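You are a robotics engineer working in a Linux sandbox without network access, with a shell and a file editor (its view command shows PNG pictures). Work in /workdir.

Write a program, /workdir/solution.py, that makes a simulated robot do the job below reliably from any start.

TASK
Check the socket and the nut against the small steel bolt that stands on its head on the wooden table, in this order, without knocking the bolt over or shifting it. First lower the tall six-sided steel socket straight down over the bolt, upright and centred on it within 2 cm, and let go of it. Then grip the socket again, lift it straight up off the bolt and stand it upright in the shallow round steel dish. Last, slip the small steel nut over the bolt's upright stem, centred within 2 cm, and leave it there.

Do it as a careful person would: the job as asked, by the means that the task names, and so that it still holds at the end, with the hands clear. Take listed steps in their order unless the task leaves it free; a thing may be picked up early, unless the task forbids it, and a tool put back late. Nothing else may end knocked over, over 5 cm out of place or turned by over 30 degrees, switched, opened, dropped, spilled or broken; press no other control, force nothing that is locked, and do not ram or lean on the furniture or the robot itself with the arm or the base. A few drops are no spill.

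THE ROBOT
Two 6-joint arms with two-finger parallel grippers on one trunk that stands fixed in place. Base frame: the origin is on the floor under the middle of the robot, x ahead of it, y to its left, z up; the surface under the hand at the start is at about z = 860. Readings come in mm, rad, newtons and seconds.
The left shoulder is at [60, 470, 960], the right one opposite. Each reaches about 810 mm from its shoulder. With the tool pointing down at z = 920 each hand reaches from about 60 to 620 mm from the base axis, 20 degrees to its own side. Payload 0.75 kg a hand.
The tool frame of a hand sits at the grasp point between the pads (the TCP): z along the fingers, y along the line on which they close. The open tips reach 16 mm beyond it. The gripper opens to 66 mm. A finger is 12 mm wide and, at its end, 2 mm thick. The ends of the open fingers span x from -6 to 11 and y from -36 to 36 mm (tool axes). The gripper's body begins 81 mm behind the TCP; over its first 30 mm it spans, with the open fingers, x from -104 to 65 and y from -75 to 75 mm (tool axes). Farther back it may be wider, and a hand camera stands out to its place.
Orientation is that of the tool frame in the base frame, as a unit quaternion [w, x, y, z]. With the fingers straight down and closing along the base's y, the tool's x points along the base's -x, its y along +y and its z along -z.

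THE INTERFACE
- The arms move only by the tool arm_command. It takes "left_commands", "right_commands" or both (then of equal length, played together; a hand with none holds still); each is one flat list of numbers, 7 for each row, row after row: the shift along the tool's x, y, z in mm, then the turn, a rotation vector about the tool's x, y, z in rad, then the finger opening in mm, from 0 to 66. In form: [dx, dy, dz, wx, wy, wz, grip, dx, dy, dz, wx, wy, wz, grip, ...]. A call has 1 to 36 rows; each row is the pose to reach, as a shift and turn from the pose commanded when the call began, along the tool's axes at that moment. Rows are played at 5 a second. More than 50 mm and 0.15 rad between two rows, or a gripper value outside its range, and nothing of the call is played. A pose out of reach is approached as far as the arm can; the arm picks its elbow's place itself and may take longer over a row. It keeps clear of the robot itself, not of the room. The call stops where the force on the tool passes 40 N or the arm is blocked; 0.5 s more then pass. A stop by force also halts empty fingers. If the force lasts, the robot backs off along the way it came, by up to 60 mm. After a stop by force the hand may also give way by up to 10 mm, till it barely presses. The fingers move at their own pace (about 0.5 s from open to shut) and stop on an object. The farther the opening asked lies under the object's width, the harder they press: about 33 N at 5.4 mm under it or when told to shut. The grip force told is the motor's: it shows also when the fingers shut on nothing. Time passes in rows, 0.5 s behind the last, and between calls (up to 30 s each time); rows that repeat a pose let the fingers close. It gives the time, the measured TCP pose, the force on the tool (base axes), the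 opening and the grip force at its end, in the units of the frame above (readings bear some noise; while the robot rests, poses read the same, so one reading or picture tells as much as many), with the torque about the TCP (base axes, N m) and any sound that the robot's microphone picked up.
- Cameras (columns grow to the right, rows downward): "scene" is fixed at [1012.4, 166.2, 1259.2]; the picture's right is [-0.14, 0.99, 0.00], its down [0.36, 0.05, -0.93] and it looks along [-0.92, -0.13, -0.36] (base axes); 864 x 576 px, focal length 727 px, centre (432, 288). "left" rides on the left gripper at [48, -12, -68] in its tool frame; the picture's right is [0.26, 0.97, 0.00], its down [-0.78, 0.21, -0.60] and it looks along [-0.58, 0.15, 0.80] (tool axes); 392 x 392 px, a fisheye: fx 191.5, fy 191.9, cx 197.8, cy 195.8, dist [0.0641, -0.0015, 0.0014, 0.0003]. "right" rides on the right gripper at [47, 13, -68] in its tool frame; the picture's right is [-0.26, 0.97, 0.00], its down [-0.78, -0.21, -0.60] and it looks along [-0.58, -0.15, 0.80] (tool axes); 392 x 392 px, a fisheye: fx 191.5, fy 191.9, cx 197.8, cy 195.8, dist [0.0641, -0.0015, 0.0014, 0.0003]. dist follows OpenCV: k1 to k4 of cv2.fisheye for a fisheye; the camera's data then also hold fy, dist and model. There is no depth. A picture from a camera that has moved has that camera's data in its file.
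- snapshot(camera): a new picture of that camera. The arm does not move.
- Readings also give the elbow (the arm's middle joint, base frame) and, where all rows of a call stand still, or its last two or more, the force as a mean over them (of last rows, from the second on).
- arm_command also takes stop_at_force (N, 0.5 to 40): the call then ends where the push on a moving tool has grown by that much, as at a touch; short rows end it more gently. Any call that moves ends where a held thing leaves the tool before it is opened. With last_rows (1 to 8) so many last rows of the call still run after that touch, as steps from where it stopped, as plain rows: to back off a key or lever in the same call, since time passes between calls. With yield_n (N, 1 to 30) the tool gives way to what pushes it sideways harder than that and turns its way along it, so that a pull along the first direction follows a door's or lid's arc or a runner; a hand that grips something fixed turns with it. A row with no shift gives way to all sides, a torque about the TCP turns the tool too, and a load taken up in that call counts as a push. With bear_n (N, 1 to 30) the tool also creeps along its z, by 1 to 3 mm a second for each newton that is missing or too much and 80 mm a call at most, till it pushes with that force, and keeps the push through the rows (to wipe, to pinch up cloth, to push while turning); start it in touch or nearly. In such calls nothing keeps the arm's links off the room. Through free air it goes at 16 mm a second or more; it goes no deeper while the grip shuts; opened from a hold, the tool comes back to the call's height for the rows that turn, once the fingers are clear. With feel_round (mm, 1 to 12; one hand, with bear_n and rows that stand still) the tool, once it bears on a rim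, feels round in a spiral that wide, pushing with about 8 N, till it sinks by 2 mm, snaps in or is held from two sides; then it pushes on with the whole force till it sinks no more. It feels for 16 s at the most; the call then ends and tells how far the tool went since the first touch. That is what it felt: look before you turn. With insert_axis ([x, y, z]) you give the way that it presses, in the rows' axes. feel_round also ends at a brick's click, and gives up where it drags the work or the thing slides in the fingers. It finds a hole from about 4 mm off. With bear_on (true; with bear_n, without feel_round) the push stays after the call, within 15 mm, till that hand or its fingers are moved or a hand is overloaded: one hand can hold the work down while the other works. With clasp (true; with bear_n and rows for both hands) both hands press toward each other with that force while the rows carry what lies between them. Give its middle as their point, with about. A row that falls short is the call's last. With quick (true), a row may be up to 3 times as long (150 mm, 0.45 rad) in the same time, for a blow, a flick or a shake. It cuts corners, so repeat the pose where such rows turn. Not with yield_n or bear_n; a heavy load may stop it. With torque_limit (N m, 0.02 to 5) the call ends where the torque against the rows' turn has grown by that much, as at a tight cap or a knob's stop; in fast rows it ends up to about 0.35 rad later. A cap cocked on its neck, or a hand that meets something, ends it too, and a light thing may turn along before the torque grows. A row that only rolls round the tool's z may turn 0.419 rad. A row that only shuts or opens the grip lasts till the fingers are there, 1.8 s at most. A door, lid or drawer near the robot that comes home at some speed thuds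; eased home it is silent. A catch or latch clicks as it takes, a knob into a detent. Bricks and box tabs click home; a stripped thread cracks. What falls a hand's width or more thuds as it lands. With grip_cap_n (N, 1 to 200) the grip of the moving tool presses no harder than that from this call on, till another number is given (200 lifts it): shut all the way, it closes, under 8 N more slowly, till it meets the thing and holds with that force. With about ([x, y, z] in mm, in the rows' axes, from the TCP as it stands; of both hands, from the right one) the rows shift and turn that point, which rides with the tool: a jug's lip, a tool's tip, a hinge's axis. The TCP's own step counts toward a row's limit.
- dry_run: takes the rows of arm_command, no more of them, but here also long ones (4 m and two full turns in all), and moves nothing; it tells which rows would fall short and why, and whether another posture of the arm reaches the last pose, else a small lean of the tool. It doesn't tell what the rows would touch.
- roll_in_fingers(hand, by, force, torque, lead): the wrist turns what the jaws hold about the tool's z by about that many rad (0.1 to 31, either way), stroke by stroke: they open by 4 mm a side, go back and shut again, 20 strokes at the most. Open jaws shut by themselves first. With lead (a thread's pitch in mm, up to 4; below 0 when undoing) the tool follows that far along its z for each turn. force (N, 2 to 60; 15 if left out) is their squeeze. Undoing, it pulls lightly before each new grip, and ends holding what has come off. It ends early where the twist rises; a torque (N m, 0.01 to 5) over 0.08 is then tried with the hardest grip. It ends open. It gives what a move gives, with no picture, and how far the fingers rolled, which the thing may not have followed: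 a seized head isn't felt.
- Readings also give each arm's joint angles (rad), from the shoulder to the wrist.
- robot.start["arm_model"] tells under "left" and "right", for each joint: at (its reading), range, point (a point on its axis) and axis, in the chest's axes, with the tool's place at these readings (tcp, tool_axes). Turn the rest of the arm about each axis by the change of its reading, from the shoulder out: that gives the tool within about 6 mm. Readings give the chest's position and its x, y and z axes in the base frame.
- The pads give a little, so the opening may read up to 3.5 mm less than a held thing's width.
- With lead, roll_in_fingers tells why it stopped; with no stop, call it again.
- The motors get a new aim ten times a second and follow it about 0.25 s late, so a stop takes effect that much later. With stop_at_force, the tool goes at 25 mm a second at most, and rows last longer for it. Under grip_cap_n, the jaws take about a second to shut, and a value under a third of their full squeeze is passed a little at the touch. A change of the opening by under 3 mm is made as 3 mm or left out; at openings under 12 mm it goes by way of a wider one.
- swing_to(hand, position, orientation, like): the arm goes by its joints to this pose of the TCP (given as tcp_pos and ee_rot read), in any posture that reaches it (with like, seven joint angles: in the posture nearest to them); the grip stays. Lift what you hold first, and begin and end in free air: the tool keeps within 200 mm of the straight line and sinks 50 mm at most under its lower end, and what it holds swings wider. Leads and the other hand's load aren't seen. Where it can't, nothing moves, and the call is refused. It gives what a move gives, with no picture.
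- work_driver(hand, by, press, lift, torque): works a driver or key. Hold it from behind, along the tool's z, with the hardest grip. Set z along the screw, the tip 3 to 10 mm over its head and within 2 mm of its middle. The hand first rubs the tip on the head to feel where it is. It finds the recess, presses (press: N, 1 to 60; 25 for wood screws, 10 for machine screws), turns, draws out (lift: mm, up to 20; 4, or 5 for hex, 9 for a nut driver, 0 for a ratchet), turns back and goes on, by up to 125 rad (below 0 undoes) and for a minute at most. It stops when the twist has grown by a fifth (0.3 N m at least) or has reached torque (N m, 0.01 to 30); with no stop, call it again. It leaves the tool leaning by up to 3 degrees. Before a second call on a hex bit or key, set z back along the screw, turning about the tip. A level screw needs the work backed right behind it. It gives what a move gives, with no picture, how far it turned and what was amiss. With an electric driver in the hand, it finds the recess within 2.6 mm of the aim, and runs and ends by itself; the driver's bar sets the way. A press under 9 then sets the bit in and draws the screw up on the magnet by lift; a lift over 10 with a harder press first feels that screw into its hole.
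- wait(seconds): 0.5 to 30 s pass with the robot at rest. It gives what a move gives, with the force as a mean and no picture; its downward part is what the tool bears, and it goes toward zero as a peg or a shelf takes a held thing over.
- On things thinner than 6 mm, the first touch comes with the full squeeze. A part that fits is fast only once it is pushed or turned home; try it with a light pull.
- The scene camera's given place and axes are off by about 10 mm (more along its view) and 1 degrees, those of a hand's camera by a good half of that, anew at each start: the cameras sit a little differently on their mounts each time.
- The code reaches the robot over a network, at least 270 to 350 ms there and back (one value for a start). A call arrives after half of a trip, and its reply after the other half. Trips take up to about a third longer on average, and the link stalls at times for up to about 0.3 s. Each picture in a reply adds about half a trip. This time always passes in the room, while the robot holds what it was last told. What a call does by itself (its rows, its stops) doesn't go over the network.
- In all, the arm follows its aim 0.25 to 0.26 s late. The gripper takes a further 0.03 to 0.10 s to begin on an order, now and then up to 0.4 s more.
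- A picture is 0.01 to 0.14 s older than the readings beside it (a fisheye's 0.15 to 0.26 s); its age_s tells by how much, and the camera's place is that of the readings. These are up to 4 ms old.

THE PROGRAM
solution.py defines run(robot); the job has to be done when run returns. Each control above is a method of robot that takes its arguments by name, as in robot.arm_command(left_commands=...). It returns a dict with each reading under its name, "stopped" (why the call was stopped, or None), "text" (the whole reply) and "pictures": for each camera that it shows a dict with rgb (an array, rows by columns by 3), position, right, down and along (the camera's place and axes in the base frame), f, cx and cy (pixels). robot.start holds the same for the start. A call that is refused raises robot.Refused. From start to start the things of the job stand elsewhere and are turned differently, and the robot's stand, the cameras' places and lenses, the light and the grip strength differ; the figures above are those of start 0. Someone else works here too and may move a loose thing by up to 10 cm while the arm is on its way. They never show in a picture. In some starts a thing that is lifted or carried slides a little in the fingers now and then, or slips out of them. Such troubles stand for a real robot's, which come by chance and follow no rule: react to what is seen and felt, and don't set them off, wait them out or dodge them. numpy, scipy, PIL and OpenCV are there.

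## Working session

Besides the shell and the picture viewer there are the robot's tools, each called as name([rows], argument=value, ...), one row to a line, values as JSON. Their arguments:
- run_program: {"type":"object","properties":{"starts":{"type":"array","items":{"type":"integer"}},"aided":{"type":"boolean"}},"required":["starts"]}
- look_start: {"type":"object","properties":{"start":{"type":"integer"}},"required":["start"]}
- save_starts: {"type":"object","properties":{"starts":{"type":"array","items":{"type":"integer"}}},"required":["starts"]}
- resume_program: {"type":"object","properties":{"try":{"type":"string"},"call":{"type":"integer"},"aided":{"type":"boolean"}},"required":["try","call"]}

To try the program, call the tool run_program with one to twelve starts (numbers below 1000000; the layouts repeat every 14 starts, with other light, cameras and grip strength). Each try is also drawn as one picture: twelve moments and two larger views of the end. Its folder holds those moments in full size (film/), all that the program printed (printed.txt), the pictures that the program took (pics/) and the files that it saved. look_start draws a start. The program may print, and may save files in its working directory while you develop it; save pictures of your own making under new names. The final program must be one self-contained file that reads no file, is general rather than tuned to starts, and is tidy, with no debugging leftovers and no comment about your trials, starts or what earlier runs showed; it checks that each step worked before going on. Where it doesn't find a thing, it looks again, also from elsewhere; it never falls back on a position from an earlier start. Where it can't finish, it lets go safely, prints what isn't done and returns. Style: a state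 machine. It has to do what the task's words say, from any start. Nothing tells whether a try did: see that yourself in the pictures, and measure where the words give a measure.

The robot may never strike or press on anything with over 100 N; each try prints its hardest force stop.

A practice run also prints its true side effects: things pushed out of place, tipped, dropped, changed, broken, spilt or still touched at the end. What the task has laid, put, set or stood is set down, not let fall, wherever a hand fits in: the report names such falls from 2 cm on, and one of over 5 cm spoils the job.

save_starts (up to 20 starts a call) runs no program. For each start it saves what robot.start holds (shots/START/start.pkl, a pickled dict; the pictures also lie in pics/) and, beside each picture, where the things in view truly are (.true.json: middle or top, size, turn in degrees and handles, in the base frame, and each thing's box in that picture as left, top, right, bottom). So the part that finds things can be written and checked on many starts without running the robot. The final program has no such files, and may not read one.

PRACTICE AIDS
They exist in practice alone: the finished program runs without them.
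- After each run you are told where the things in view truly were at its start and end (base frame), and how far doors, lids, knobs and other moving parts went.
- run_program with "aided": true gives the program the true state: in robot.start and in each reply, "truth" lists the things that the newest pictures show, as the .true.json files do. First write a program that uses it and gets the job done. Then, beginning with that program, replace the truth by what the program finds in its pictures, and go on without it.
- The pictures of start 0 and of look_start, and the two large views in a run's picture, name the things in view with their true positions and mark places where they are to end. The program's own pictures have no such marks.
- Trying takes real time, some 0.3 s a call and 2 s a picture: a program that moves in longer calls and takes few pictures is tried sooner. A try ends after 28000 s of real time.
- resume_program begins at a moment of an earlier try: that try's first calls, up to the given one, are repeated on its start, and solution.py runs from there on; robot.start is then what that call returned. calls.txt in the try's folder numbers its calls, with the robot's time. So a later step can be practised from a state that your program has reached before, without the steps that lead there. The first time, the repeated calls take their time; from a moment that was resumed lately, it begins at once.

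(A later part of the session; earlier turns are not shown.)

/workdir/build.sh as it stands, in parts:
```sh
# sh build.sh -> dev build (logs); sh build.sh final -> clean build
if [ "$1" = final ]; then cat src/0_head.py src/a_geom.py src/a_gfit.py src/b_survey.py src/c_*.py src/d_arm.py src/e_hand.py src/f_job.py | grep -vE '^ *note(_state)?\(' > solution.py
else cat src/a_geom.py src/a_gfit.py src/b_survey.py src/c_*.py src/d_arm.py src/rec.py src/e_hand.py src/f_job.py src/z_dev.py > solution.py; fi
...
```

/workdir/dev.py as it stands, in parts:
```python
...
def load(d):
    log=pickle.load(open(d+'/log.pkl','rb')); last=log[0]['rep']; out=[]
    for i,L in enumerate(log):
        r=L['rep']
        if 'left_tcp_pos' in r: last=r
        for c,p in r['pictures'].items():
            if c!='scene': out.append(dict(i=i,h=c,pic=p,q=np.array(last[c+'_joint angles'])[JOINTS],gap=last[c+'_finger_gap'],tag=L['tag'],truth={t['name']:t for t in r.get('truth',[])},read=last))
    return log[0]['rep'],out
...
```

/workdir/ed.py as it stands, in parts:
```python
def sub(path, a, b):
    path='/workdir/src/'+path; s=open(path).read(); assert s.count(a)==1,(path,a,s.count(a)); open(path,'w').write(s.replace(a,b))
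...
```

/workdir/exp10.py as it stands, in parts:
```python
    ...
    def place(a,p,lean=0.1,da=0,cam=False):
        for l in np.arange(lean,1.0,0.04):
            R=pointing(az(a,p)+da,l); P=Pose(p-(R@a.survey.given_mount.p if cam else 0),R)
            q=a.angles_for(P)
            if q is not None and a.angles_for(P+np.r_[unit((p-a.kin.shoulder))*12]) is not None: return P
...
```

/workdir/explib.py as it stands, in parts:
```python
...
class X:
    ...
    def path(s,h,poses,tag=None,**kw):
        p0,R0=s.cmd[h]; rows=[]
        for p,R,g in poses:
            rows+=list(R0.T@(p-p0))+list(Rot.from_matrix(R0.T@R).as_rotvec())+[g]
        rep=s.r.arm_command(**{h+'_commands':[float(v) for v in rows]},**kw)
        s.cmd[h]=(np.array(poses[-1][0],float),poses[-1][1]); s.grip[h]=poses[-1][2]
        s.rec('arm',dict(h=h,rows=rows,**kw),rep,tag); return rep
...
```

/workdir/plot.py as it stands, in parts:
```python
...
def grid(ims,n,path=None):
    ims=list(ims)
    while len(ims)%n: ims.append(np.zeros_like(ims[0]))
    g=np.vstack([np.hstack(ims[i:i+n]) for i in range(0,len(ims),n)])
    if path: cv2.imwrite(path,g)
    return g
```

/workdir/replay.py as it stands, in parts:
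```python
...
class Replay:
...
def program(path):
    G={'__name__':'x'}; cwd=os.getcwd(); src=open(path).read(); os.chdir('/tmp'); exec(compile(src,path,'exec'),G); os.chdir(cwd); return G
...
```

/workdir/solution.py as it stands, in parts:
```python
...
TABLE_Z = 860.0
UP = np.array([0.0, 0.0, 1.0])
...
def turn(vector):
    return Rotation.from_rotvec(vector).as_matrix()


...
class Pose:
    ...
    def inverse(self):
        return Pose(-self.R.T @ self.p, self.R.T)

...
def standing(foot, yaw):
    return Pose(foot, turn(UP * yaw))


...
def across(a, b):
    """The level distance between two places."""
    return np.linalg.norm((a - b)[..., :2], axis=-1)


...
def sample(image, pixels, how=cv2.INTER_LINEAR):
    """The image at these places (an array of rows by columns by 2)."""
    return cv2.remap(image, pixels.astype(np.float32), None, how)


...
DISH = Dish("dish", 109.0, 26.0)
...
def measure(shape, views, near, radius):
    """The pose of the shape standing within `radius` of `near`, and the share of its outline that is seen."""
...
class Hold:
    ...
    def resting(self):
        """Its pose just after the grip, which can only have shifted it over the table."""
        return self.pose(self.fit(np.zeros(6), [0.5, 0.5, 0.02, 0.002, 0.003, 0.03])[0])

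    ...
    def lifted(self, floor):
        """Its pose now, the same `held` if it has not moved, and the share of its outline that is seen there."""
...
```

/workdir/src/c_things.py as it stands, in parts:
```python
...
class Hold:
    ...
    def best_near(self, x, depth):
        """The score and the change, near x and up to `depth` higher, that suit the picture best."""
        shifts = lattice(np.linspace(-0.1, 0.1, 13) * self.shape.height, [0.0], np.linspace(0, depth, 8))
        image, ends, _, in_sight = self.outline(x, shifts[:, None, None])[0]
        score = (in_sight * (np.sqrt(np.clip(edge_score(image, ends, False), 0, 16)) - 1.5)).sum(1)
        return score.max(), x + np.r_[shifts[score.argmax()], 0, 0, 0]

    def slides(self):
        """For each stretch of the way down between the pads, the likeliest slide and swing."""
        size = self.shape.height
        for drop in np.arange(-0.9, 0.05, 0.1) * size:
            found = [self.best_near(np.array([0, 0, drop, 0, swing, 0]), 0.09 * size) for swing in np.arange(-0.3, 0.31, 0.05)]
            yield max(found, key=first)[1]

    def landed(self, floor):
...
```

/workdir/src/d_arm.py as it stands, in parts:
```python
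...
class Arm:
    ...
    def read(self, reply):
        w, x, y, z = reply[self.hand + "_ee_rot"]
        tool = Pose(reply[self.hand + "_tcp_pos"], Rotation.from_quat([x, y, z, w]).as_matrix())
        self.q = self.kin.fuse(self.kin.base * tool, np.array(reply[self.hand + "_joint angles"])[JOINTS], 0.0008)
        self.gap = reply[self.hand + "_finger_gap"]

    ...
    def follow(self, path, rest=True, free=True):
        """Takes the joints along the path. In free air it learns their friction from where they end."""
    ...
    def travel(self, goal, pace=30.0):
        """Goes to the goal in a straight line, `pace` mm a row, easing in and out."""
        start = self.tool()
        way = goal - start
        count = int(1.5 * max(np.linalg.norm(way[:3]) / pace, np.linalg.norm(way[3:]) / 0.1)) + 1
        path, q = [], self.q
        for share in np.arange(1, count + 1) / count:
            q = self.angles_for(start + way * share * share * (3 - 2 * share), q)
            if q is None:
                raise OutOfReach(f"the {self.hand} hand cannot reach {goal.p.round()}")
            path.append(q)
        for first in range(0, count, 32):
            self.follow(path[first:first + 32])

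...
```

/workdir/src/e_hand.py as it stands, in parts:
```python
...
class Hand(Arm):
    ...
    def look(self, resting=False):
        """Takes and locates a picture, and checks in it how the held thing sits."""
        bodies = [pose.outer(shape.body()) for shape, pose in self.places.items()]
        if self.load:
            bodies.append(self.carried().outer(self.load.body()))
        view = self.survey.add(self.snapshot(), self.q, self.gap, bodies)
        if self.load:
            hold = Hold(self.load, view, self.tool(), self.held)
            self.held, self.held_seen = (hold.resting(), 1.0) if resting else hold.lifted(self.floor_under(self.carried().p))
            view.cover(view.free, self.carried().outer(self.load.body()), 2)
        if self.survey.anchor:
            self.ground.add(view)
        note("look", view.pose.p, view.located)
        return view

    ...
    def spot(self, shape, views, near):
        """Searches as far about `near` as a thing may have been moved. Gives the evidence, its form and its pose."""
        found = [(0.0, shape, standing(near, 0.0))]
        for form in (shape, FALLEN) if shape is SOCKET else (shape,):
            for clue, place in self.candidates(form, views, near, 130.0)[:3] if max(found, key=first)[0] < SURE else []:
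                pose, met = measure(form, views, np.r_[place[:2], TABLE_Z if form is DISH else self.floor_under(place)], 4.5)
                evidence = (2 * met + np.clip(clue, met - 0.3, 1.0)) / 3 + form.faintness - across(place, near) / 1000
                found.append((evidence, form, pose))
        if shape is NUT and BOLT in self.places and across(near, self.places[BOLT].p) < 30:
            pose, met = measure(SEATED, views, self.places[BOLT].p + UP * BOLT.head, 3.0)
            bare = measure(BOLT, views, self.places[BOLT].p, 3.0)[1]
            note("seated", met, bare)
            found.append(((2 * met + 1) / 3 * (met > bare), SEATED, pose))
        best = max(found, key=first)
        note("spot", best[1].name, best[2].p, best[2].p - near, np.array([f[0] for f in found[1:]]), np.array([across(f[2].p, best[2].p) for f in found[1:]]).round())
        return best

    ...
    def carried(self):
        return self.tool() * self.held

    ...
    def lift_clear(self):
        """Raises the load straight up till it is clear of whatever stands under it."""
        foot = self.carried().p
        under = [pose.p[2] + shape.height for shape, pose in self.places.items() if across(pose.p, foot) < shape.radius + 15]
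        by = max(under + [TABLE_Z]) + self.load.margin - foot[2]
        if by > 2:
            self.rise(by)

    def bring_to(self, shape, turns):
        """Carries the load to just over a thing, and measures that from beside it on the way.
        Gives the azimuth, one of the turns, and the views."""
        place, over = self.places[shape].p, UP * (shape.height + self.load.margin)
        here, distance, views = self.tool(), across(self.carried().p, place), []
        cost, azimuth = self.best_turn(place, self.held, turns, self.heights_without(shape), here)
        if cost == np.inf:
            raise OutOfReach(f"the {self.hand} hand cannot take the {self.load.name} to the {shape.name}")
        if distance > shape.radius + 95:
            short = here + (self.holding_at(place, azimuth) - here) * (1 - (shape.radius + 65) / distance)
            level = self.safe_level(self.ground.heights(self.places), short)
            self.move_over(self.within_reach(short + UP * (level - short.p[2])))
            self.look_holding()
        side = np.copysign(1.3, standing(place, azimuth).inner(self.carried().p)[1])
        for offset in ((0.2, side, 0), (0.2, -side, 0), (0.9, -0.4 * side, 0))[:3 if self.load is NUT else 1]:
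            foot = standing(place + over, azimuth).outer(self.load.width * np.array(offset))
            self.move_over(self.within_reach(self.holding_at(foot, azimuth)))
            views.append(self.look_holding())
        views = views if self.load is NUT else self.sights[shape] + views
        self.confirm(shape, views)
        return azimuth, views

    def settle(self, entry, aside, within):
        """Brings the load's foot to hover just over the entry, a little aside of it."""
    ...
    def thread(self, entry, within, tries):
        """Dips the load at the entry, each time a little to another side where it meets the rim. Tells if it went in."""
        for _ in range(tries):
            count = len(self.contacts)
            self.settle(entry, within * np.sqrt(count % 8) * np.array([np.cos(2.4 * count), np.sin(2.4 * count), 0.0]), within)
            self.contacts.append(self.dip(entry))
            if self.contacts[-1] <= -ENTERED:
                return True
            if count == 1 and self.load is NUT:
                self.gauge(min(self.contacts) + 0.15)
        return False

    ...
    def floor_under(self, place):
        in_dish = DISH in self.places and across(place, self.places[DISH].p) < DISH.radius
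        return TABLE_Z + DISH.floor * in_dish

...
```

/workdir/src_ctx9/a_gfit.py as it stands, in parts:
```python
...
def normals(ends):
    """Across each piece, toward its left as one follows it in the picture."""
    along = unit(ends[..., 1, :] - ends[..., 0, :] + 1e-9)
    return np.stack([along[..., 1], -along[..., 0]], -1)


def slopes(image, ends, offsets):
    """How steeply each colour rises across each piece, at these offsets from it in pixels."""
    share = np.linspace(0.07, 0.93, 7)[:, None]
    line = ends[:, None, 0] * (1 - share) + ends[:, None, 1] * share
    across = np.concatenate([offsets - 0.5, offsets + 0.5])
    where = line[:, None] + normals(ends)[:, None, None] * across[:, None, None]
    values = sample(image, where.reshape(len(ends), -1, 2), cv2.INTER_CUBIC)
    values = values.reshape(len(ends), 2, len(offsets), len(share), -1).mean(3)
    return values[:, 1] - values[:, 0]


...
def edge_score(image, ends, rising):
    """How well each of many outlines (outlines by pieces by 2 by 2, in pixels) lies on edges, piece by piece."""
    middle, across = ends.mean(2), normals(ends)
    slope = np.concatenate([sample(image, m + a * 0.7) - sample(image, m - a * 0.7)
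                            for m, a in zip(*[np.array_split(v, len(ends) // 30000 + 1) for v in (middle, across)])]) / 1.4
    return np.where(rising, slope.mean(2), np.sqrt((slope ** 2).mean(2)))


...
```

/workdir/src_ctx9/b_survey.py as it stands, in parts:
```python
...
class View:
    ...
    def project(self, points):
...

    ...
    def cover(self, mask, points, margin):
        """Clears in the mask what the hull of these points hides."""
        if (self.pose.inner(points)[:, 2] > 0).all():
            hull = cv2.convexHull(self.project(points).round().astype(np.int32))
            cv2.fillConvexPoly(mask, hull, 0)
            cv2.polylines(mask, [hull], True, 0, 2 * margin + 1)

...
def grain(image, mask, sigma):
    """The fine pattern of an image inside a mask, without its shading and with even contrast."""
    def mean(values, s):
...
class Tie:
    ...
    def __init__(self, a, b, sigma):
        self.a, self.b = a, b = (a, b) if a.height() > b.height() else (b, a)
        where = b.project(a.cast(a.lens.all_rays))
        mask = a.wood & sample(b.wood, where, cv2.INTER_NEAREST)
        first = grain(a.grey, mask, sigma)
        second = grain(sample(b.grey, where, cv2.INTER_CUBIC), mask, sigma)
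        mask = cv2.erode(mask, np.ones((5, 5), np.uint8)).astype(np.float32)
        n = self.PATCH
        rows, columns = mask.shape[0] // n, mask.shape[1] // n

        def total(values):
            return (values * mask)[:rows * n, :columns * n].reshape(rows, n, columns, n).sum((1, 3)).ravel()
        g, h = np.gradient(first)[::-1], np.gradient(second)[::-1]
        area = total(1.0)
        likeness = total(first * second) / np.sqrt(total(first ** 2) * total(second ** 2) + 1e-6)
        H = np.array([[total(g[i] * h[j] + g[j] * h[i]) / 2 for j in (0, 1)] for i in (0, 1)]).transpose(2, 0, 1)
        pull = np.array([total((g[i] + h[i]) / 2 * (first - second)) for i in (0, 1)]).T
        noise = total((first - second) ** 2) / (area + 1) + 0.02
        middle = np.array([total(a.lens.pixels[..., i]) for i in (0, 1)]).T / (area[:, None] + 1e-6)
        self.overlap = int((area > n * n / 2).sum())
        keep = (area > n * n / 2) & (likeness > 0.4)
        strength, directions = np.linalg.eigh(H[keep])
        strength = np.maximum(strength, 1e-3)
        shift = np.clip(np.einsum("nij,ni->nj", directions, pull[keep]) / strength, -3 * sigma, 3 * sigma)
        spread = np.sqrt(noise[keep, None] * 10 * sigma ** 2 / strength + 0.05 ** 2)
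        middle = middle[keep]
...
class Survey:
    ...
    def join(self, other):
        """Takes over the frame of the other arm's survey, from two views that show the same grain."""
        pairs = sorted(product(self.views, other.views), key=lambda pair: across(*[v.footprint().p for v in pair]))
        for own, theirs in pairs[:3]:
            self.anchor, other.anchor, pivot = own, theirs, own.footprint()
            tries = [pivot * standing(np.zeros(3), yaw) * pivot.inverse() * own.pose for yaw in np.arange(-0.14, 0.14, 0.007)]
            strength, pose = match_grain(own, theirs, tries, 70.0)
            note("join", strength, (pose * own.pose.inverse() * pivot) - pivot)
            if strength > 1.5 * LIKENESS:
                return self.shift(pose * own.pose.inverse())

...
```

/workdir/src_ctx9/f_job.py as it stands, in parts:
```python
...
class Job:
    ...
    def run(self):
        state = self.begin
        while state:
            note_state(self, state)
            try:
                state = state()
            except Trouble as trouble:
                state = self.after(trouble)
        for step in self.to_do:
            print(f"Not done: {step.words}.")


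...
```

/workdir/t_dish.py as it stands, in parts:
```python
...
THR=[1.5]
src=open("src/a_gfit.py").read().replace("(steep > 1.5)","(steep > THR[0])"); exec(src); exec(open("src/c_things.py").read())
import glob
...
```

```bash
cd /workdir && cat > src/0_head.py <<'E'
"""Checks a socket and a nut against a bolt that stands on its head.

The steps: lower the socket over the bolt and let go; stand it in the dish; slip the nut over the bolt.

The arms' readings are too far off for fits of under a millimetre, so each hand camera locates itself from
the grain of the table, and the things are measured by fitting their outlines to its pictures. The same
pictures tell where the table is clear and how a held thing sits in the fingers. Job is the state machine.
Lengths are in mm and angles in rad.
"""
E
python - <<'E'
from ed import *
sub('b_survey.py','''        first = grain(a.grey, mask, sigma)
        second = grain(sample(b.grey, where, cv2.INTER_CUBIC), mask, sigma)''','''        one = grain(a.grey, mask, sigma)
        two = grain(sample(b.grey, where, cv2.INTER_CUBIC), mask, sigma)''')
sub('b_survey.py','np.gradient(first)[::-1], np.gradient(second)[::-1]','np.gradient(one)[::-1], np.gradient(two)[::-1]')
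sub('b_survey.py','total(first * second) / np.sqrt(total(first ** 2) * total(second ** 2) + 1e-6)','total(one * two) / np.sqrt(total(one ** 2) * total(two ** 2) + 1e-6)')
sub('b_survey.py','/ 2 * (first - second))','/ 2 * (one - two))')
sub('b_survey.py','total((first - second) ** 2)','total((one - two) ** 2)')
sub('b_survey.py','''            hull = cv2.convexHull(self.project(points).round().astype(np.int32))
            cv2.fillConvexPoly(mask, hull, 0)
            cv2.polylines(mask, [hull], True, 0, 2 * margin + 1)''','''            outline = cv2.convexHull(self.project(points).round().astype(np.int32))
            cv2.fillConvexPoly(mask, outline, 0)
            cv2.polylines(mask, [outline], True, 0, 2 * margin + 1)''')
sub('d_arm.py','''        for first in range(0, count, 32):
            self.follow(path[first:first + 32])''','''        for row in range(0, count, 32):
            self.follow(path[row:row + 32])''')
sub('a_gfit.py','''    across = np.concatenate([offsets - 0.5, offsets + 0.5])
    where = line[:, None] + normals(ends)[:, None, None] * across[:, None, None]''','''    aside = np.concatenate([offsets - 0.5, offsets + 0.5])
    where = line[:, None] + normals(ends)[:, None, None] * aside[:, None, None]''')
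sub('a_gfit.py','''    middle, across = ends.mean(2), normals(ends)
    slope = np.concatenate([sample(image, m + a * 0.7) - sample(image, m - a * 0.7)
                            for m, a in zip(*[np.array_split(v, len(ends) // 30000 + 1) for v in (middle, across)])]) / 1.4
''','''    batches = [np.array_split(v, len(ends) // 30000 + 1) for v in (ends.mean(2), normals(ends) * 0.7)]
    slope = np.concatenate([sample(image, middle + aside) - sample(image, middle - aside)
                            for middle, aside in zip(*batches)]) / 1.4
''')
sub('e_hand.py','self.sights[shape] + views','self.sights.get(shape, []) + views')
sub('e_hand.py','''            self.held, self.held_seen = (hold.resting(), 1.0) if resting else hold.lifted(self.floor_under(self.carried().p))
''','''            floor = self.floor_under(self.carried().p)
            self.held, self.held_seen = (hold.resting(), 1.0) if resting else hold.lifted(floor)
''')
sub('e_hand.py','''                pose, met = measure(form, views, np.r_[place[:2], TABLE_Z if form is DISH else self.floor_under(place)], 4.5)
''','''                floor = TABLE_Z if form is DISH else self.floor_under(place)
                pose, met = measure(form, views, np.r_[place[:2], floor], 4.5)
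''')
sub('e_hand.py','''            self.settle(entry, within * np.sqrt(count % 8) * np.array([np.cos(2.4 * count), np.sin(2.4 * count), 0.0]), within)
''','''            aside = turn(UP * 2.4 * count)[:, 0] * within * np.sqrt(count % 8)
            self.settle(entry, aside, within)
''')
sub('f_job.py','            except Trouble as trouble:','            except (Trouble, np.linalg.LinAlgError) as trouble:')
E
cat > t_lint.py <<'E'
import ast,re
src=open('solution.py').read(); T=ast.parse(src)
top={n.name for n in T.body if isinstance(n,(ast.FunctionDef,ast.ClassDef))}|{t.id for n in T.body if isinstance(n,ast.Assign) for x in n.targets for t in ast.walk(x) if isinstance(t,ast.Name)}
for n in top:
    if len(re.findall(r'\b%s\b'%n,src))<2 and n!='run': print('unused top',n)
for f in ast.walk(T):
    if isinstance(f,ast.FunctionDef):
        if len(re.findall(r'\b%s\b'%f.name,src))<2 and f.name[0]!='_': print('unused def',f.name)
        st={n.id for n in ast.walk(f) if isinstance(n,ast.Name) and isinstance(n.ctx,ast.Store)}|{a.arg for a in f.args.args}
        ld={n.id for n in ast.walk(f) if isinstance(n,ast.Name) and isinstance(n.ctx,ast.Load)}
        if st-ld-{'_','self'}: print(f.name,'unused',st-ld-{'_','self'})
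        if st&top: print(f.name,'shadows',st&top)
st={n.attr for n in ast.walk(T) if isinstance(n,ast.Attribute) and isinstance(n.ctx,ast.Store)}
ld={n.attr for n in ast.walk(T) if isinstance(n,ast.Attribute) and isinstance(n.ctx,ast.Load)}
print('attrs',st-ld)
L=src.split('\n'); print(len(L),'lines; long:',[(i+1,len(l)) for i,l in enumerate(L) if len(l)>124]); print(re.findall(r'.*(?:note|truth|open\(|pickle).*',src))
E
sh build.sh final; python t_lint.py
```

```text
edges unused {'eye'}
attrs set()
1713 lines; long: [(520, 126), (916, 127), (1389, 125)]
[]
```

```bash
cd /workdir && sed -n '520p;916p;1389p' solution.py; python - <<'E'
from ed import *
sub('b_survey.py','''            tries = [pivot * standing(np.zeros(3), yaw) * pivot.inverse() * own.pose for yaw in np.arange(-0.14, 0.14, 0.007)]
''','''            tries = [pivot * standing(np.zeros(3), yaw) * pivot.inverse() * own.pose
                     for yaw in np.arange(-0.14, 0.14, 0.007)]
''')
sub('c_things.py','''            found = [self.best_near(np.array([0, 0, drop, 0, swing, 0]), 0.09 * size) for swing in np.arange(-0.3, 0.31, 0.05)]
''','''            found = [self.best_near(np.array([0, 0, drop, 0, swing, 0]), 0.09 * size)
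                     for swing in np.arange(-0.3, 0.31, 0.05)]
''')
sub('e_hand.py','''        under = [pose.p[2] + shape.height for shape, pose in self.places.items() if across(pose.p, foot) < shape.radius + 15]
''','''        under = [pose.p[2] + shape.height for shape, pose in self.places.items()
                 if across(pose.p, foot) < shape.radius + 15]
''')
E
sh build.sh final; python t_lint.py; rm -rf src_ctx9; cp -r src src_ctx9; cp solution.py final_v1.py
python - <<'E'
# smoke test of the clean build against a logged run (replies do not match exactly, it only shows that nothing crashes)
from replay import *
G=program('/workdir/solution.py'); r=Replay('/workdir/runs/031_start25')
try: G['run'](r)
except End: print('end of log at',r.k,'of',len(r.log))
E
```

```text
            tries = [pivot * standing(np.zeros(3), yaw) * pivot.inverse() * own.pose for yaw in np.arange(-0.14, 0.14, 0.007)]
            found = [self.best_near(np.array([0, 0, drop, 0, swing, 0]), 0.09 * size) for swing in np.arange(-0.3, 0.31, 0.05)]
        under = [pose.p[2] + shape.height for shape, pose in self.places.items() if across(pose.p, foot) < shape.radius + 15]
edges unused {'eye'}
attrs set()
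1716 lines; long: []
[]
Done: lower the socket over the bolt (0.9 mm off centre).
end of log at 78 of 179
```

run_program(starts=[112,113,114,115,116,117,118])

```text
start 112: the program ran to its end; ended at 374 s after 188 calls; force stops 0; side effects: none; picture: runs/032_start112/film.png
truly, at the start (base frame, mm): deep plug socket middle [301.0, 215.0, 892.0], turned -7.0 degrees; bolt middle [346.0, -11.0, 876.0], turned -15.0 degrees; parts dish middle [477.0, 74.0, 873.0], turned -150.0 degrees; nut middle [255.0, -118.0, 865.0], turned -74.0 degrees; mixing cup middle [300.0, -250.0, 911.0], turned -90.0 degrees; two-cycle oil bottle cap middle [500.0, -250.0, 1004.0], turned -90.0 degrees; two-cycle oil bottle middle [500.0, -250.0, 935.0], turned -90.0 degrees; shop rag middle [302.0, -322.0, 865.0], its own corners [[343.0, -308.0, 861.0], [337.0, -305.0, 862.0], [327.0, -303.0, 861.0], [333.0, -273.0, 865.0]], 33% lying open; stir stick middle [240.0, -380.0, 863.0], turned -90.0 degrees; coolant overflow tank middle [610.0, -130.0, 920.0], turned -90.0 degrees; mixing fuel bottle cap middle [450.0, -460.0, 1004.0], turned -90.0 degrees; coolant bottle middle [560.0, -360.0, 935.0], turned -90.0 degrees; rubber stamp middle [620.0, 250.0, 899.0], turned -180.0 degrees
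truly, at the end (base frame, mm): deep plug socket middle [476.0, 73.0, 896.0], turned 16.0 degrees; bolt middle [346.0, -10.0, 876.0], turned -17.0 degrees; parts dish middle [477.0, 74.0, 873.0], turned -149.0 degrees; nut middle [346.0, -10.0, 871.0], turned -77.0 degrees; mixing cup middle [300.0, -250.0, 911.0], turned -90.0 degrees; stir stick middle [240.0, -380.0, 863.0], turned -90.0 degrees; shop rag middle [302.0, -322.0, 865.0], its own corners [[343.0, -308.0, 861.0], [337.0, -305.0, 862.0], [327.0, -303.0, 861.0], [333.0, -273.0, 865.0]], 33% lying open; mixing fuel bottle cap middle [450.0, -460.0, 1004.0], turned -90.0 degrees; two-cycle oil bottle cap middle [500.0, -250.0, 1004.0], turned -90.0 degrees; mixing fuel bottle middle [450.0, -460.0, 935.0], turned -90.0 degrees; two-cycle oil bottle middle [500.0, -250.0, 935.0], turned -90.0 degrees; coolant bottle cap middle [560.0, -360.0, 1004.0], turned -90.0 degrees; coolant bottle middle [560.0, -360.0, 935.0], turned -90.0 degrees
Done: lower the socket over the bolt (1.3 mm off centre).
Done: stand the socket in the dish (1.4 mm off centre).
Done: slip the nut over the bolt (0.5 mm off centre).

start 113: the program ran to its end; ended at 502 s after 265 calls; force stops 0; side effects: none; picture: runs/032_start113/film.png
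truly, at the start (base frame, mm): deep plug socket middle [290.0, 157.0, 892.0], turned -98.0 degrees; bolt middle [343.0, 87.0, 876.0], turned -98.0 degrees; parts dish middle [474.0, 79.0, 873.0], turned 16.0 degrees; nut middle [300.0, -4.0, 865.0], turned -152.0 degrees; mixing cup middle [300.0, -200.0, 911.0], turned -90.0 degrees; two-cycle oil bottle cap middle [500.0, -200.0, 1004.0], turned -90.0 degrees; two-cycle oil bottle middle [500.0, -200.0, 935.0], turned -90.0 degrees; shop rag middle [302.0, -272.0, 865.0], its own corners [[343.0, -258.0, 861.0], [337.0, -255.0, 862.0], [327.0, -253.0, 861.0], [333.0, -223.0, 865.0]], 33% lying open; stir stick middle [240.0, -330.0, 863.0], turned -90.0 degrees; coolant overflow tank middle [610.0, -80.0, 920.0], turned -90.0 degrees; mixing fuel bottle cap middle [450.0, -410.0, 1004.0], turned -90.0 degrees; coolant bottle middle [560.0, -310.0, 935.0], turned -90.0 degrees; mixing fuel bottle middle [450.0, -410.0, 935.0], turned -90.0 degrees; rubber stamp middle [620.0, 300.0, 899.0], turned -180.0 degrees
truly, at the end (base frame, mm): deep plug socket middle [474.0, 78.0, 896.0], turned -103.0 degrees; bolt middle [343.0, 87.0, 876.0], turned -95.0 degrees; parts dish middle [474.0, 79.0, 873.0], turned 15.0 degrees; nut middle [343.0, 87.0, 871.0], turned -95.0 degrees; stir stick middle [240.0, -330.0, 863.0], turned -90.0 degrees; mixing cup middle [300.0, -200.0, 911.0], turned -90.0 degrees; mixing fuel bottle cap middle [450.0, -410.0, 1004.0], turned -90.0 degrees; shop rag middle [302.0, -272.0, 865.0], its own corners [[343.0, -258.0, 861.0], [337.0, -255.0, 862.0], [327.0, -253.0, 861.0], [333.0, -223.0, 865.0]], 33% lying open; mixing fuel bottle middle [450.0, -410.0, 935.0], turned -90.0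 degrees; two-cycle oil bottle cap middle [500.0, -200.0, 1004.0], turned -90.0 degrees; coolant bottle cap middle [560.0, -310.0, 1004.0], turned -90.0 degrees; two-cycle oil bottle middle [500.0, -200.0, 935.0], turned -90.0 degrees; coolant bottle middle [560.0, -310.0, 935.0], turned -90.0 degrees
Done: lower the socket over the bolt (1.0 mm off centre).
Done: stand the socket in the dish (0.5 mm off centre).
Trouble: the nut has slid in the fingers.
Done: slip the nut over the bolt (0.2 mm off centre).

start 114: the program ran to its end; ended at 714 s after 385 calls; force stops 0; side effects: none; picture: runs/032_start114/film.png
truly, at the start (base frame, mm): deep plug socket middle [240.0, 59.0, 892.0], turned -17.0 degrees; bolt middle [358.0, 15.0, 876.0], turned -158.0 degrees; parts dish middle [454.0, -20.0, 873.0], turned 99.0 degrees; nut middle [341.0, -211.0, 865.0], turned -176.0 degrees; mixing cup middle [300.0, -300.0, 911.0], turned -90.0 degrees; two-cycle oil bottle cap middle [500.0, -300.0, 1004.0], turned -90.0 degrees; two-cycle oil bottle middle [500.0, -300.0, 935.0], turned -90.0 degrees; shop rag middle [302.0, -372.0, 865.0], its own corners [[343.0, -358.0, 861.0], [337.0, -355.0, 862.0], [327.0, -353.0, 861.0], [333.0, -323.0, 865.0]], 33% lying open; stir stick middle [240.0, -430.0, 863.0], turned -90.0 degrees; coolant overflow tank middle [610.0, -180.0, 920.0], turned -90.0 degrees; coolant bottle cap middle [560.0, -410.0, 1004.0], turned -90.0 degrees; coolant bottle middle [560.0, -410.0, 935.0], turned -90.0 degrees; mixing fuel bottle middle [450.0, -510.0, 935.0], turned -90.0 degrees; rubber stamp middle [620.0, 200.0, 899.0], turned -180.0 degrees; service card middle [600.0, 300.0, 861.0], turned -180.0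 degrees
truly, at the end (base frame, mm): deep plug socket middle [453.0, -19.0, 896.0], turned 7.0 degrees; bolt middle [358.0, 15.0, 876.0], turned -158.0 degrees; parts dish middle [454.0, -20.0, 873.0], turned 99.0 degrees; nut middle [359.0, 15.0, 871.0], turned -38.0 degrees; mixing cup middle [300.0, -300.0, 911.0], turned -90.0 degrees; shop rag middle [302.0, -372.0, 865.0], its own corners [[343.0, -358.0, 861.0], [337.0, -355.0, 862.0], [327.0, -353.0, 861.0], [333.0, -323.0, 865.0]], 33% lying open; stir stick middle [240.0, -430.0, 863.0], turned -90.0 degrees; two-cycle oil bottle cap middle [500.0, -300.0, 1004.0], turned -90.0 degrees; mixing fuel bottle cap middle [450.0, -510.0, 1004.0], turned -90.0 degrees; two-cycle oil bottle middle [500.0, -300.0, 935.0], turned -90.0 degrees; mixing fuel bottle middle [450.0, -510.0, 935.0], turned -90.0 degrees; coolant bottle cap middle [560.0, -410.0, 1004.0], turned -90.0 degrees; coolant bottle middle [560.0, -410.0, 935.0], turned -90.0 degrees
Done: lower the socket over the bolt (0.6 mm off centre).
Done: stand the socket in the dish (1.1 mm off centre).
Trouble: the nut does not go over the bolt.
Done: slip the nut over the bolt (0.5 mm off centre).

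start 115: the program ran to its end; ended at 568 s after 294 calls; force stops 0; side effects: none; picture: runs/032_start115/film.png
truly, at the start (base frame, mm): deep plug socket middle [292.0, 88.0, 892.0], turned -92.0 degrees; bolt middle [409.0, -2.0, 876.0], turned -141.0 degrees; parts dish middle [603.0, 54.0, 873.0], turned 128.0 degrees; nut middle [292.0, -113.0, 865.0], turned 87.0 degrees; mixing cup middle [350.0, -250.0, 911.0], turned -90.0 degrees; shop rag middle [352.0, -322.0, 865.0], its own corners [[393.0, -308.0, 861.0], [387.0, -305.0, 862.0], [377.0, -303.0, 861.0], [383.0, -273.0, 865.0]], 33% lying open; two-cycle oil bottle cap middle [550.0, -250.0, 1004.0], turned -90.0 degrees; stir stick middle [290.0, -380.0, 863.0], turned -90.0 degrees; two-cycle oil bottle middle [550.0, -250.0, 935.0], turned -90.0 degrees; mixing fuel bottle cap middle [500.0, -460.0, 1004.0], turned -90.0 degrees; coolant bottle cap middle [610.0, -360.0, 1004.0], turned -90.0 degrees; coolant overflow tank middle [660.0, -130.0, 920.0], turned -90.0 degrees; rubber stamp middle [670.0, 250.0, 899.0], turned -180.0 degrees; mixing fuel bottle middle [500.0, -460.0, 935.0], turned -90.0 degrees; coolant bottle middle [610.0, -360.0, 935.0], turned -90.0 degrees
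truly, at the end (base frame, mm): deep plug socket middle [602.0, 54.0, 896.0], turned -157.0 degrees; bolt middle [410.0, 0.0, 876.0], turned -141.0 degrees; parts dish middle [603.0, 54.0, 873.0], turned 128.0 degrees; nut middle [410.0, 0.0, 871.0], turned 99.0 degrees; mixing cup middle [350.0, -250.0, 911.0], turned -90.0 degrees; stir stick middle [290.0, -380.0, 863.0], turned -90.0 degrees; shop rag middle [352.0, -322.0, 865.0], its own corners [[393.0, -308.0, 861.0], [387.0, -305.0, 862.0], [377.0, -303.0, 861.0], [383.0, -273.0, 865.0]], 33% lying open; mixing fuel bottle cap middle [500.0, -460.0, 1004.0], turned -90.0 degrees; two-cycle oil bottle cap middle [550.0, -250.0, 1004.0], turned -90.0 degrees; mixing fuel bottle middle [500.0, -460.0, 935.0], turned -90.0 degrees; two-cycle oil bottle middle [550.0, -250.0, 935.0], turned -90.0 degrees; coolant bottle cap middle [610.0, -360.0, 1004.0], turned -90.0 degrees
Done: lower the socket over the bolt (1.2 mm off centre).
Done: stand the socket in the dish (1.1 mm off centre).
Done: slip the nut over the bolt (2.1 mm off centre).

start 116: the program ran to its end; ended at 565 s after 288 calls; force stops 0; side effects: none; picture: runs/032_start116/film.png
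truly, at the start (base frame, mm): deep plug socket middle [356.0, 108.0, 892.0], turned 36.0 degrees; bolt middle [419.0, -63.0, 876.0], turned -125.0 degrees; parts dish middle [561.0, 67.0, 873.0], turned 17.0 degrees; nut middle [358.0, -134.0, 865.0], turned -174.0 degrees; mixing cup middle [350.0, -250.0, 911.0], turned -90.0 degrees; two-cycle oil bottle cap middle [550.0, -250.0, 1004.0], turned -90.0 degrees; shop rag middle [352.0, -322.0, 865.0], its own corners [[393.0, -308.0, 861.0], [387.0, -305.0, 862.0], [377.0, -303.0, 861.0], [383.0, -273.0, 865.0]], 33% lying open; two-cycle oil bottle middle [550.0, -250.0, 935.0], turned -90.0 degrees; stir stick middle [290.0, -380.0, 863.0], turned -90.0 degrees; mixing fuel bottle cap middle [500.0, -460.0, 1004.0], turned -90.0 degrees; coolant bottle cap middle [610.0, -360.0, 1004.0], turned -90.0 degrees; mixing fuel bottle middle [500.0, -460.0, 935.0], turned -90.0 degrees; coolant overflow tank middle [660.0, -130.0, 920.0], turned -90.0 degrees; coolant bottle middle [610.0, -360.0, 935.0], turned -90.0 degrees
truly, at the end (base frame, mm): deep plug socket middle [561.0, 67.0, 896.0], turned 20.0 degrees; bolt middle [420.0, -62.0, 876.0], turned -122.0 degrees; parts dish middle [561.0, 67.0, 873.0], turned 17.0 degrees; nut middle [420.0, -62.0, 871.0], turned -63.0 degrees; stir stick middle [290.0, -380.0, 863.0], turned -90.0 degrees; mixing cup middle [350.0, -250.0, 911.0], turned -90.0 degrees; shop rag middle [352.0, -322.0, 865.0], its own corners [[393.0, -308.0, 861.0], [387.0, -305.0, 862.0], [377.0, -303.0, 861.0], [383.0, -273.0, 865.0]], 33% lying open; mixing fuel bottle cap middle [500.0, -460.0, 1004.0], turned -90.0 degrees; two-cycle oil bottle cap middle [550.0, -250.0, 1004.0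], turned -90.0 degrees; mixing fuel bottle middle [500.0, -460.0, 935.0], turned -90.0 degrees; two-cycle oil bottle middle [550.0, -250.0, 935.0], turned -90.0 degrees; coolant bottle cap middle [610.0, -360.0, 1004.0], turned -90.0 degrees
Done: lower the socket over the bolt (0.7 mm off centre).
Done: stand the socket in the dish (0.2 mm off centre).
Trouble: the nut has slid in the fingers.
Done: slip the nut over the bolt (1.2 mm off centre).

start 117: the program ran to its end; ended at 832 s after 399 calls; force stops 0; side effects: none; picture: runs/032_start117/film.png
truly, at the start (base frame, mm): deep plug socket middle [339.0, 191.0, 892.0], turned -65.0 degrees; bolt middle [437.0, 11.0, 876.0], turned 162.0 degrees; parts dish middle [541.0, 128.0, 873.0], turned -114.0 degrees; nut middle [402.0, -104.0, 865.0], turned 96.0 degrees; mixing cup middle [350.0, -200.0, 911.0], turned -90.0 degrees; two-cycle oil bottle cap middle [550.0, -200.0, 1004.0], turned -90.0 degrees; shop rag middle [352.0, -272.0, 865.0], its own corners [[393.0, -258.0, 861.0], [387.0, -255.0, 862.0], [377.0, -253.0, 861.0], [383.0, -223.0, 865.0]], 33% lying open; stir stick middle [290.0, -330.0, 863.0], turned -90.0 degrees; two-cycle oil bottle middle [550.0, -200.0, 935.0], turned -90.0 degrees; mixing fuel bottle cap middle [500.0, -410.0, 1004.0], turned -90.0 degrees; coolant bottle cap middle [610.0, -310.0, 1004.0], turned -90.0 degrees; coolant overflow tank middle [660.0, -80.0, 920.0], turned -90.0 degrees; mixing fuel bottle middle [500.0, -410.0, 935.0], turned -90.0 degrees; coolant bottle middle [610.0, -310.0, 935.0], turned -90.0 degrees
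truly, at the end (base frame, mm): deep plug socket middle [540.0, 127.0, 896.0], turned -36.0 degrees; bolt middle [435.0, 2.0, 878.0], turned 162.0 degrees; parts dish middle [541.0, 128.0, 873.0], turned -115.0 degrees; nut middle [371.0, -11.0, 865.0], turned -136.0 degrees; stir stick middle [290.0, -330.0, 863.0], turned -90.0 degrees; mixing cup middle [350.0, -200.0, 911.0], turned -90.0 degrees; shop rag middle [352.0, -272.0, 865.0], its own corners [[393.0, -258.0, 861.0], [387.0, -255.0, 862.0], [377.0, -253.0, 861.0], [383.0, -223.0, 865.0]], 33% lying open; mixing fuel bottle cap middle [500.0, -410.0, 1004.0], turned -90.0 degrees; mixing fuel bottle middle [500.0, -410.0, 935.0], turned -90.0 degrees; two-cycle oil bottle cap middle [550.0, -200.0, 1004.0], turned -90.0 degrees; two-cycle oil bottle middle [550.0, -200.0, 935.0], turned -90.0 degrees; coolant bottle cap middle [610.0, -310.0, 1004.0], turned -90.0 degrees
Done: lower the socket over the bolt (0.8 mm off centre).
Done: stand the socket in the dish (0.5 mm off centre).
Trouble: the bolt is not seen where it was expected.
Trouble: the bolt is not seen where it was expected.
Trouble: the bolt is not seen where it was expected.
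Trouble: the bolt is not seen where it was expected.
Trouble: the bolt is not seen where it was expected.
Trouble: the bolt is not seen where it was expected.
Trouble: the bolt is not seen where it was expected.
Trouble: the bolt is not seen where it was expected.
Not done: slip the nut over the bolt.

start 118: the program ran to its end; ended at 757 s after 376 calls; force stops 0; side effects: none; picture: runs/032_start118/film.png
truly, at the start (base frame, mm): deep plug socket middle [450.0, 173.0, 892.0], turned 65.0 degrees; bolt middle [555.0, 6.0, 876.0], turned -165.0 degrees; parts dish middle [644.0, 153.0, 873.0], turned -17.0 degrees; nut middle [432.0, -64.0, 865.0], turned -149.0 degrees; mixing cup middle [350.0, -250.0, 911.0], turned -90.0 degrees; two-cycle oil bottle cap middle [550.0, -250.0, 1004.0], turned -90.0 degrees; shop rag middle [352.0, -322.0, 865.0], its own corners [[393.0, -308.0, 861.0], [387.0, -305.0, 862.0], [377.0, -303.0, 861.0], [383.0, -273.0, 865.0]], 33% lying open; two-cycle oil bottle middle [550.0, -250.0, 935.0], turned -90.0 degrees; stir stick middle [290.0, -380.0, 863.0], turned -90.0 degrees; rubber stamp middle [670.0, 250.0, 899.0], turned 180.0 degrees; service card middle [650.0, 350.0, 861.0], turned 180.0 degrees; coolant overflow tank middle [660.0, -130.0, 920.0], turned -90.0 degrees; coolant bottle cap middle [610.0, -360.0, 1004.0], turned -90.0 degrees
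truly, at the end (base frame, mm): deep plug socket middle [643.0, 152.0, 896.0], turned 118.0 degrees; bolt middle [553.0, 11.0, 876.0], turned -161.0 degrees; parts dish middle [644.0, 153.0, 873.0], turned -17.0 degrees; nut middle [553.0, 10.0, 871.0], turned -160.0 degrees; mixing cup middle [350.0, -250.0, 911.0], turned -90.0 degrees; stir stick middle [290.0, -380.0, 863.0], turned -90.0 degrees; shop rag middle [352.0, -322.0, 865.0], its own corners [[393.0, -308.0, 861.0], [387.0, -305.0, 862.0], [377.0, -303.0, 861.0], [383.0, -273.0, 865.0]], 33% lying open; mixing fuel bottle cap middle [500.0, -460.0, 1004.0], turned -90.0 degrees; two-cycle oil bottle cap middle [550.0, -250.0, 1004.0], turned -90.0 degrees; mixing fuel bottle middle [500.0, -460.0, 935.0], turned -90.0 degrees; two-cycle oil bottle middle [550.0, -250.0, 935.0], turned -90.0 degrees; coolant bottle cap middle [610.0, -360.0, 1004.0], turned -90.0 degrees
Trouble: the left arm stopped in row 9 (left hand): the held thing left the tool; the commanded pose is now the measured one.
Trouble: the fingers shut to 37.4 mm and not on the socket.
Trouble: the bolt is not seen where it was expected.
Done: lower the socket over the bolt (0.7 mm off centre).
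Done: stand the socket in the dish (0.9 mm off centre).
Trouble: the nut has slid in the fingers.
Done: slip the nut over the bolt (1.1 mm off centre).
```

```bash
cd /workdir
ls runs/032_start117/pics | grep png | tr '\n' ' ' | cut -c1-1500; echo; awk 'NR>125' runs/032_start117/calls.txt | cut -c1-110 | head -5; wc runs/032_start117/calls.txt
```

```text
000_left.png 000_right.png 000_scene.png 004_right.png 006_right.png 009_right.png 011_right.png 014_right.png 016_right.png 019_left.png 021_left.png 024_left.png 026_left.png 029_left.png 031_left.png 034_left.png 036_left.png 039_left.png 041_left.png 044_left.png 047_left.png 054_left.png 057_left.png 060_left.png 063_left.png 068_left.png 073_left.png 076_left.png 078_left.png 081_left.png 094_left.png 096_left.png 099_left.png 101_left.png 103_left.png 106_left.png 108_left.png 111_left.png 116_left.png 119_left.png 123_left.png 126_left.png 131_left.png 134_left.png 136_left.png 146_left.png 148_left.png 153_right.png 155_right.png 158_right.png 160_right.png 166_right.png 168_right.png 173_right.png 176_right.png 180_right.png 182_right.png 186_right.png 188_right.png 190_right.png 192_right.png 195_right.png 251_right.png 254_right.png 256_right.png 257_right.png 278_right.png 280_right.png 283_right.png 285_right.png 291_right.png 293_right.png 296_right.png 298_right.png 300_right.png 302_right.png 305_left.png 307_left.png 310_left.png 312_left.png 314_left.png 316_left.png 318_left.png 320_left.png 322_left.png 325_left.png 330_left.png 332_left.png 335_left.png 338_left.png 343_right.png 345_right.png 347_right.png 349_right.png 351_right.png 353_right.png 356_left.png 359_left.png 361_left.png 363_left.png 365_left.png 367_left.png 369_left.png 371_left.png 373_left.png 376_left.png 382_right.png 384_right.png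 386_right.png 388_right.png 395_right.png 397_right

126 276.5 s snapshot
127 279.3 s arm_command
128 279.7 s snapshot
129 283.4 s arm_command
130 283.8 s snapshot
 399 1596 9044 runs/032_start117/calls.txt
```

View /workdir/runs/032_start117/film.png

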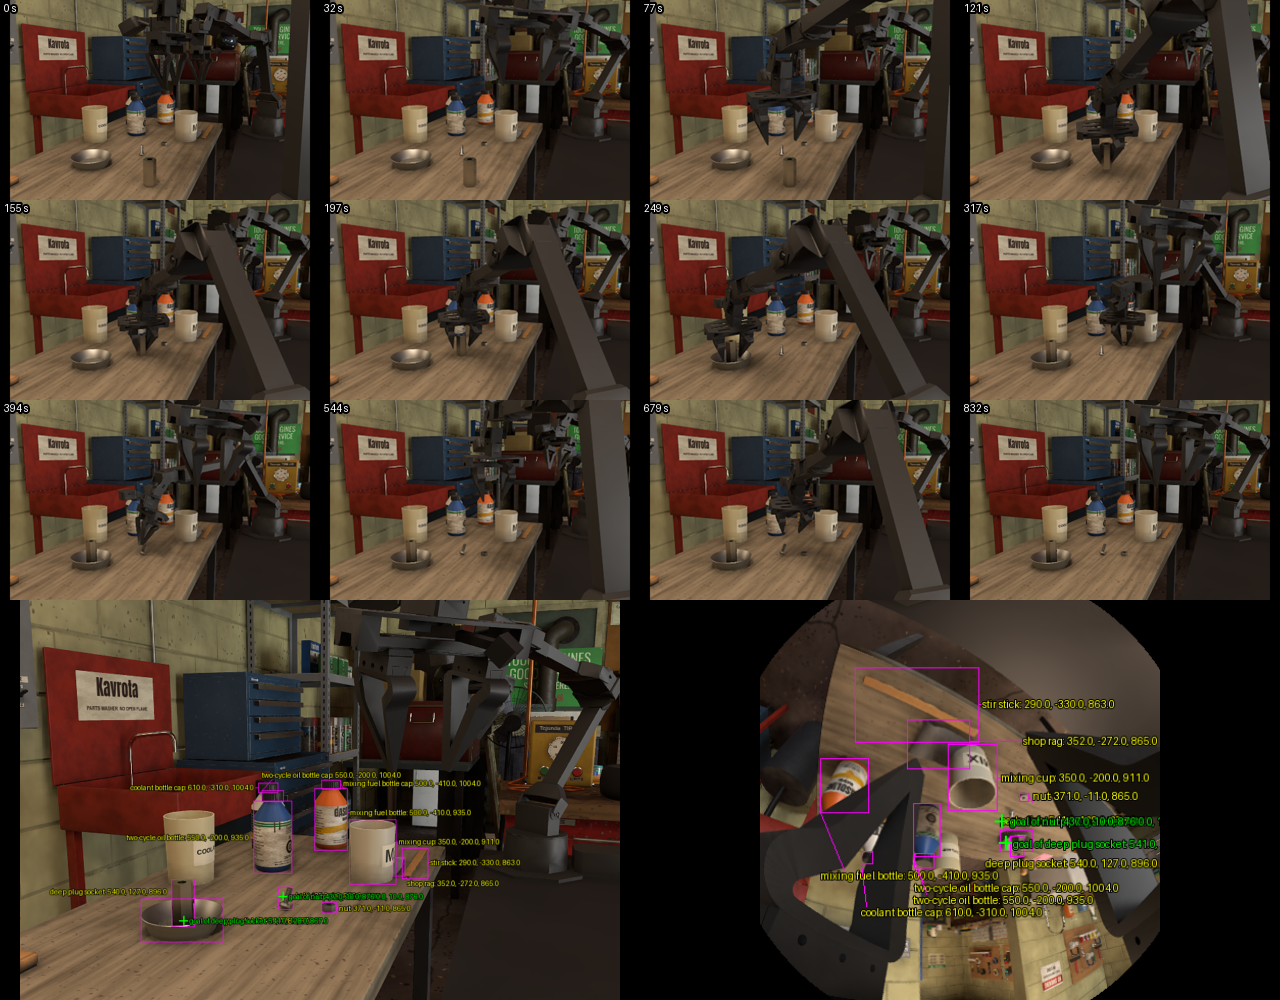

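```bash
cd /workdir && python - <<'E'
import cv2,json,numpy as np
from plot import grid
ims=[]
for k in (186,190,192,195,251,254,256,257,278,283):
    im=cv2.imread(f'runs/032_start117/pics/{k}_right.png'); c=im[110:260,125:275] if k<270 else im[40:340,50:350]
    c=cv2.resize(c,(300,300),interpolation=cv2.INTER_CUBIC); cv2.putText(c,str(k),(3,14),0,.5,(0,255,255)); ims.append(c)
    j=json.load(open(f'runs/032_start117/pics/{k}_right.json')); print(k,np.round(j['position'],1),np.round(j['along'],2))
grid(ims,5,'pics/a.png')
E
sed -n '195,252p' runs/032_start117/calls.txt | awk '{printf "%s ",$2}'; ls runs/032_start117
```

```text
186 [368.4 -15.2 968.5] [ 0.53 -0.61 -0.59]
190 [367.8 -12.6 971.5] [ 0.69  0.46 -0.56]
192 [387.7 -12.2 967.4] [ 0.68  0.46 -0.57]
195 [382.7 -31.3 959.4] [ 0.68  0.46 -0.57]
251 [400.1 -47.2 968.2] [ 0.68  0.46 -0.57]
254 [367.1 -12.5 975.7] [ 0.69  0.46 -0.56]
256 [387.4 -13.5 972.7] [ 0.69  0.46 -0.56]
257 [387.4 -13.5 972.7] [ 0.69  0.46 -0.56]
278 [ 362.   -37.9 1015.3] [ 0.66  0.6  -0.45]
283 [356.6 -45.4 985.1] [ 0.65  0.59 -0.48]
402.7 404.1 405.7 407.2 408.6 410.2 411.8 413.4 414.9 416.4 417.9 419.4 421.0 422.5 424.0 425.5 427.0 428.5 430.0 431.7 433.9 434.3 438.2 438.6 441.6 442.1 443.6 446.3 449.2 450.9 453.0 455.1 457.2 458.7 460.2 461.7 463.2 464.7 466.2 469.1 470.6 473.0 474.6 476.1 478.4 481.3 481.6 484.7 485.1 488.4 488.8 491.8 492.2 494.9 496.3 498.1 500.6 506.1 calls.txt
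film
film.png
pics
printed.txt
solution.py
```

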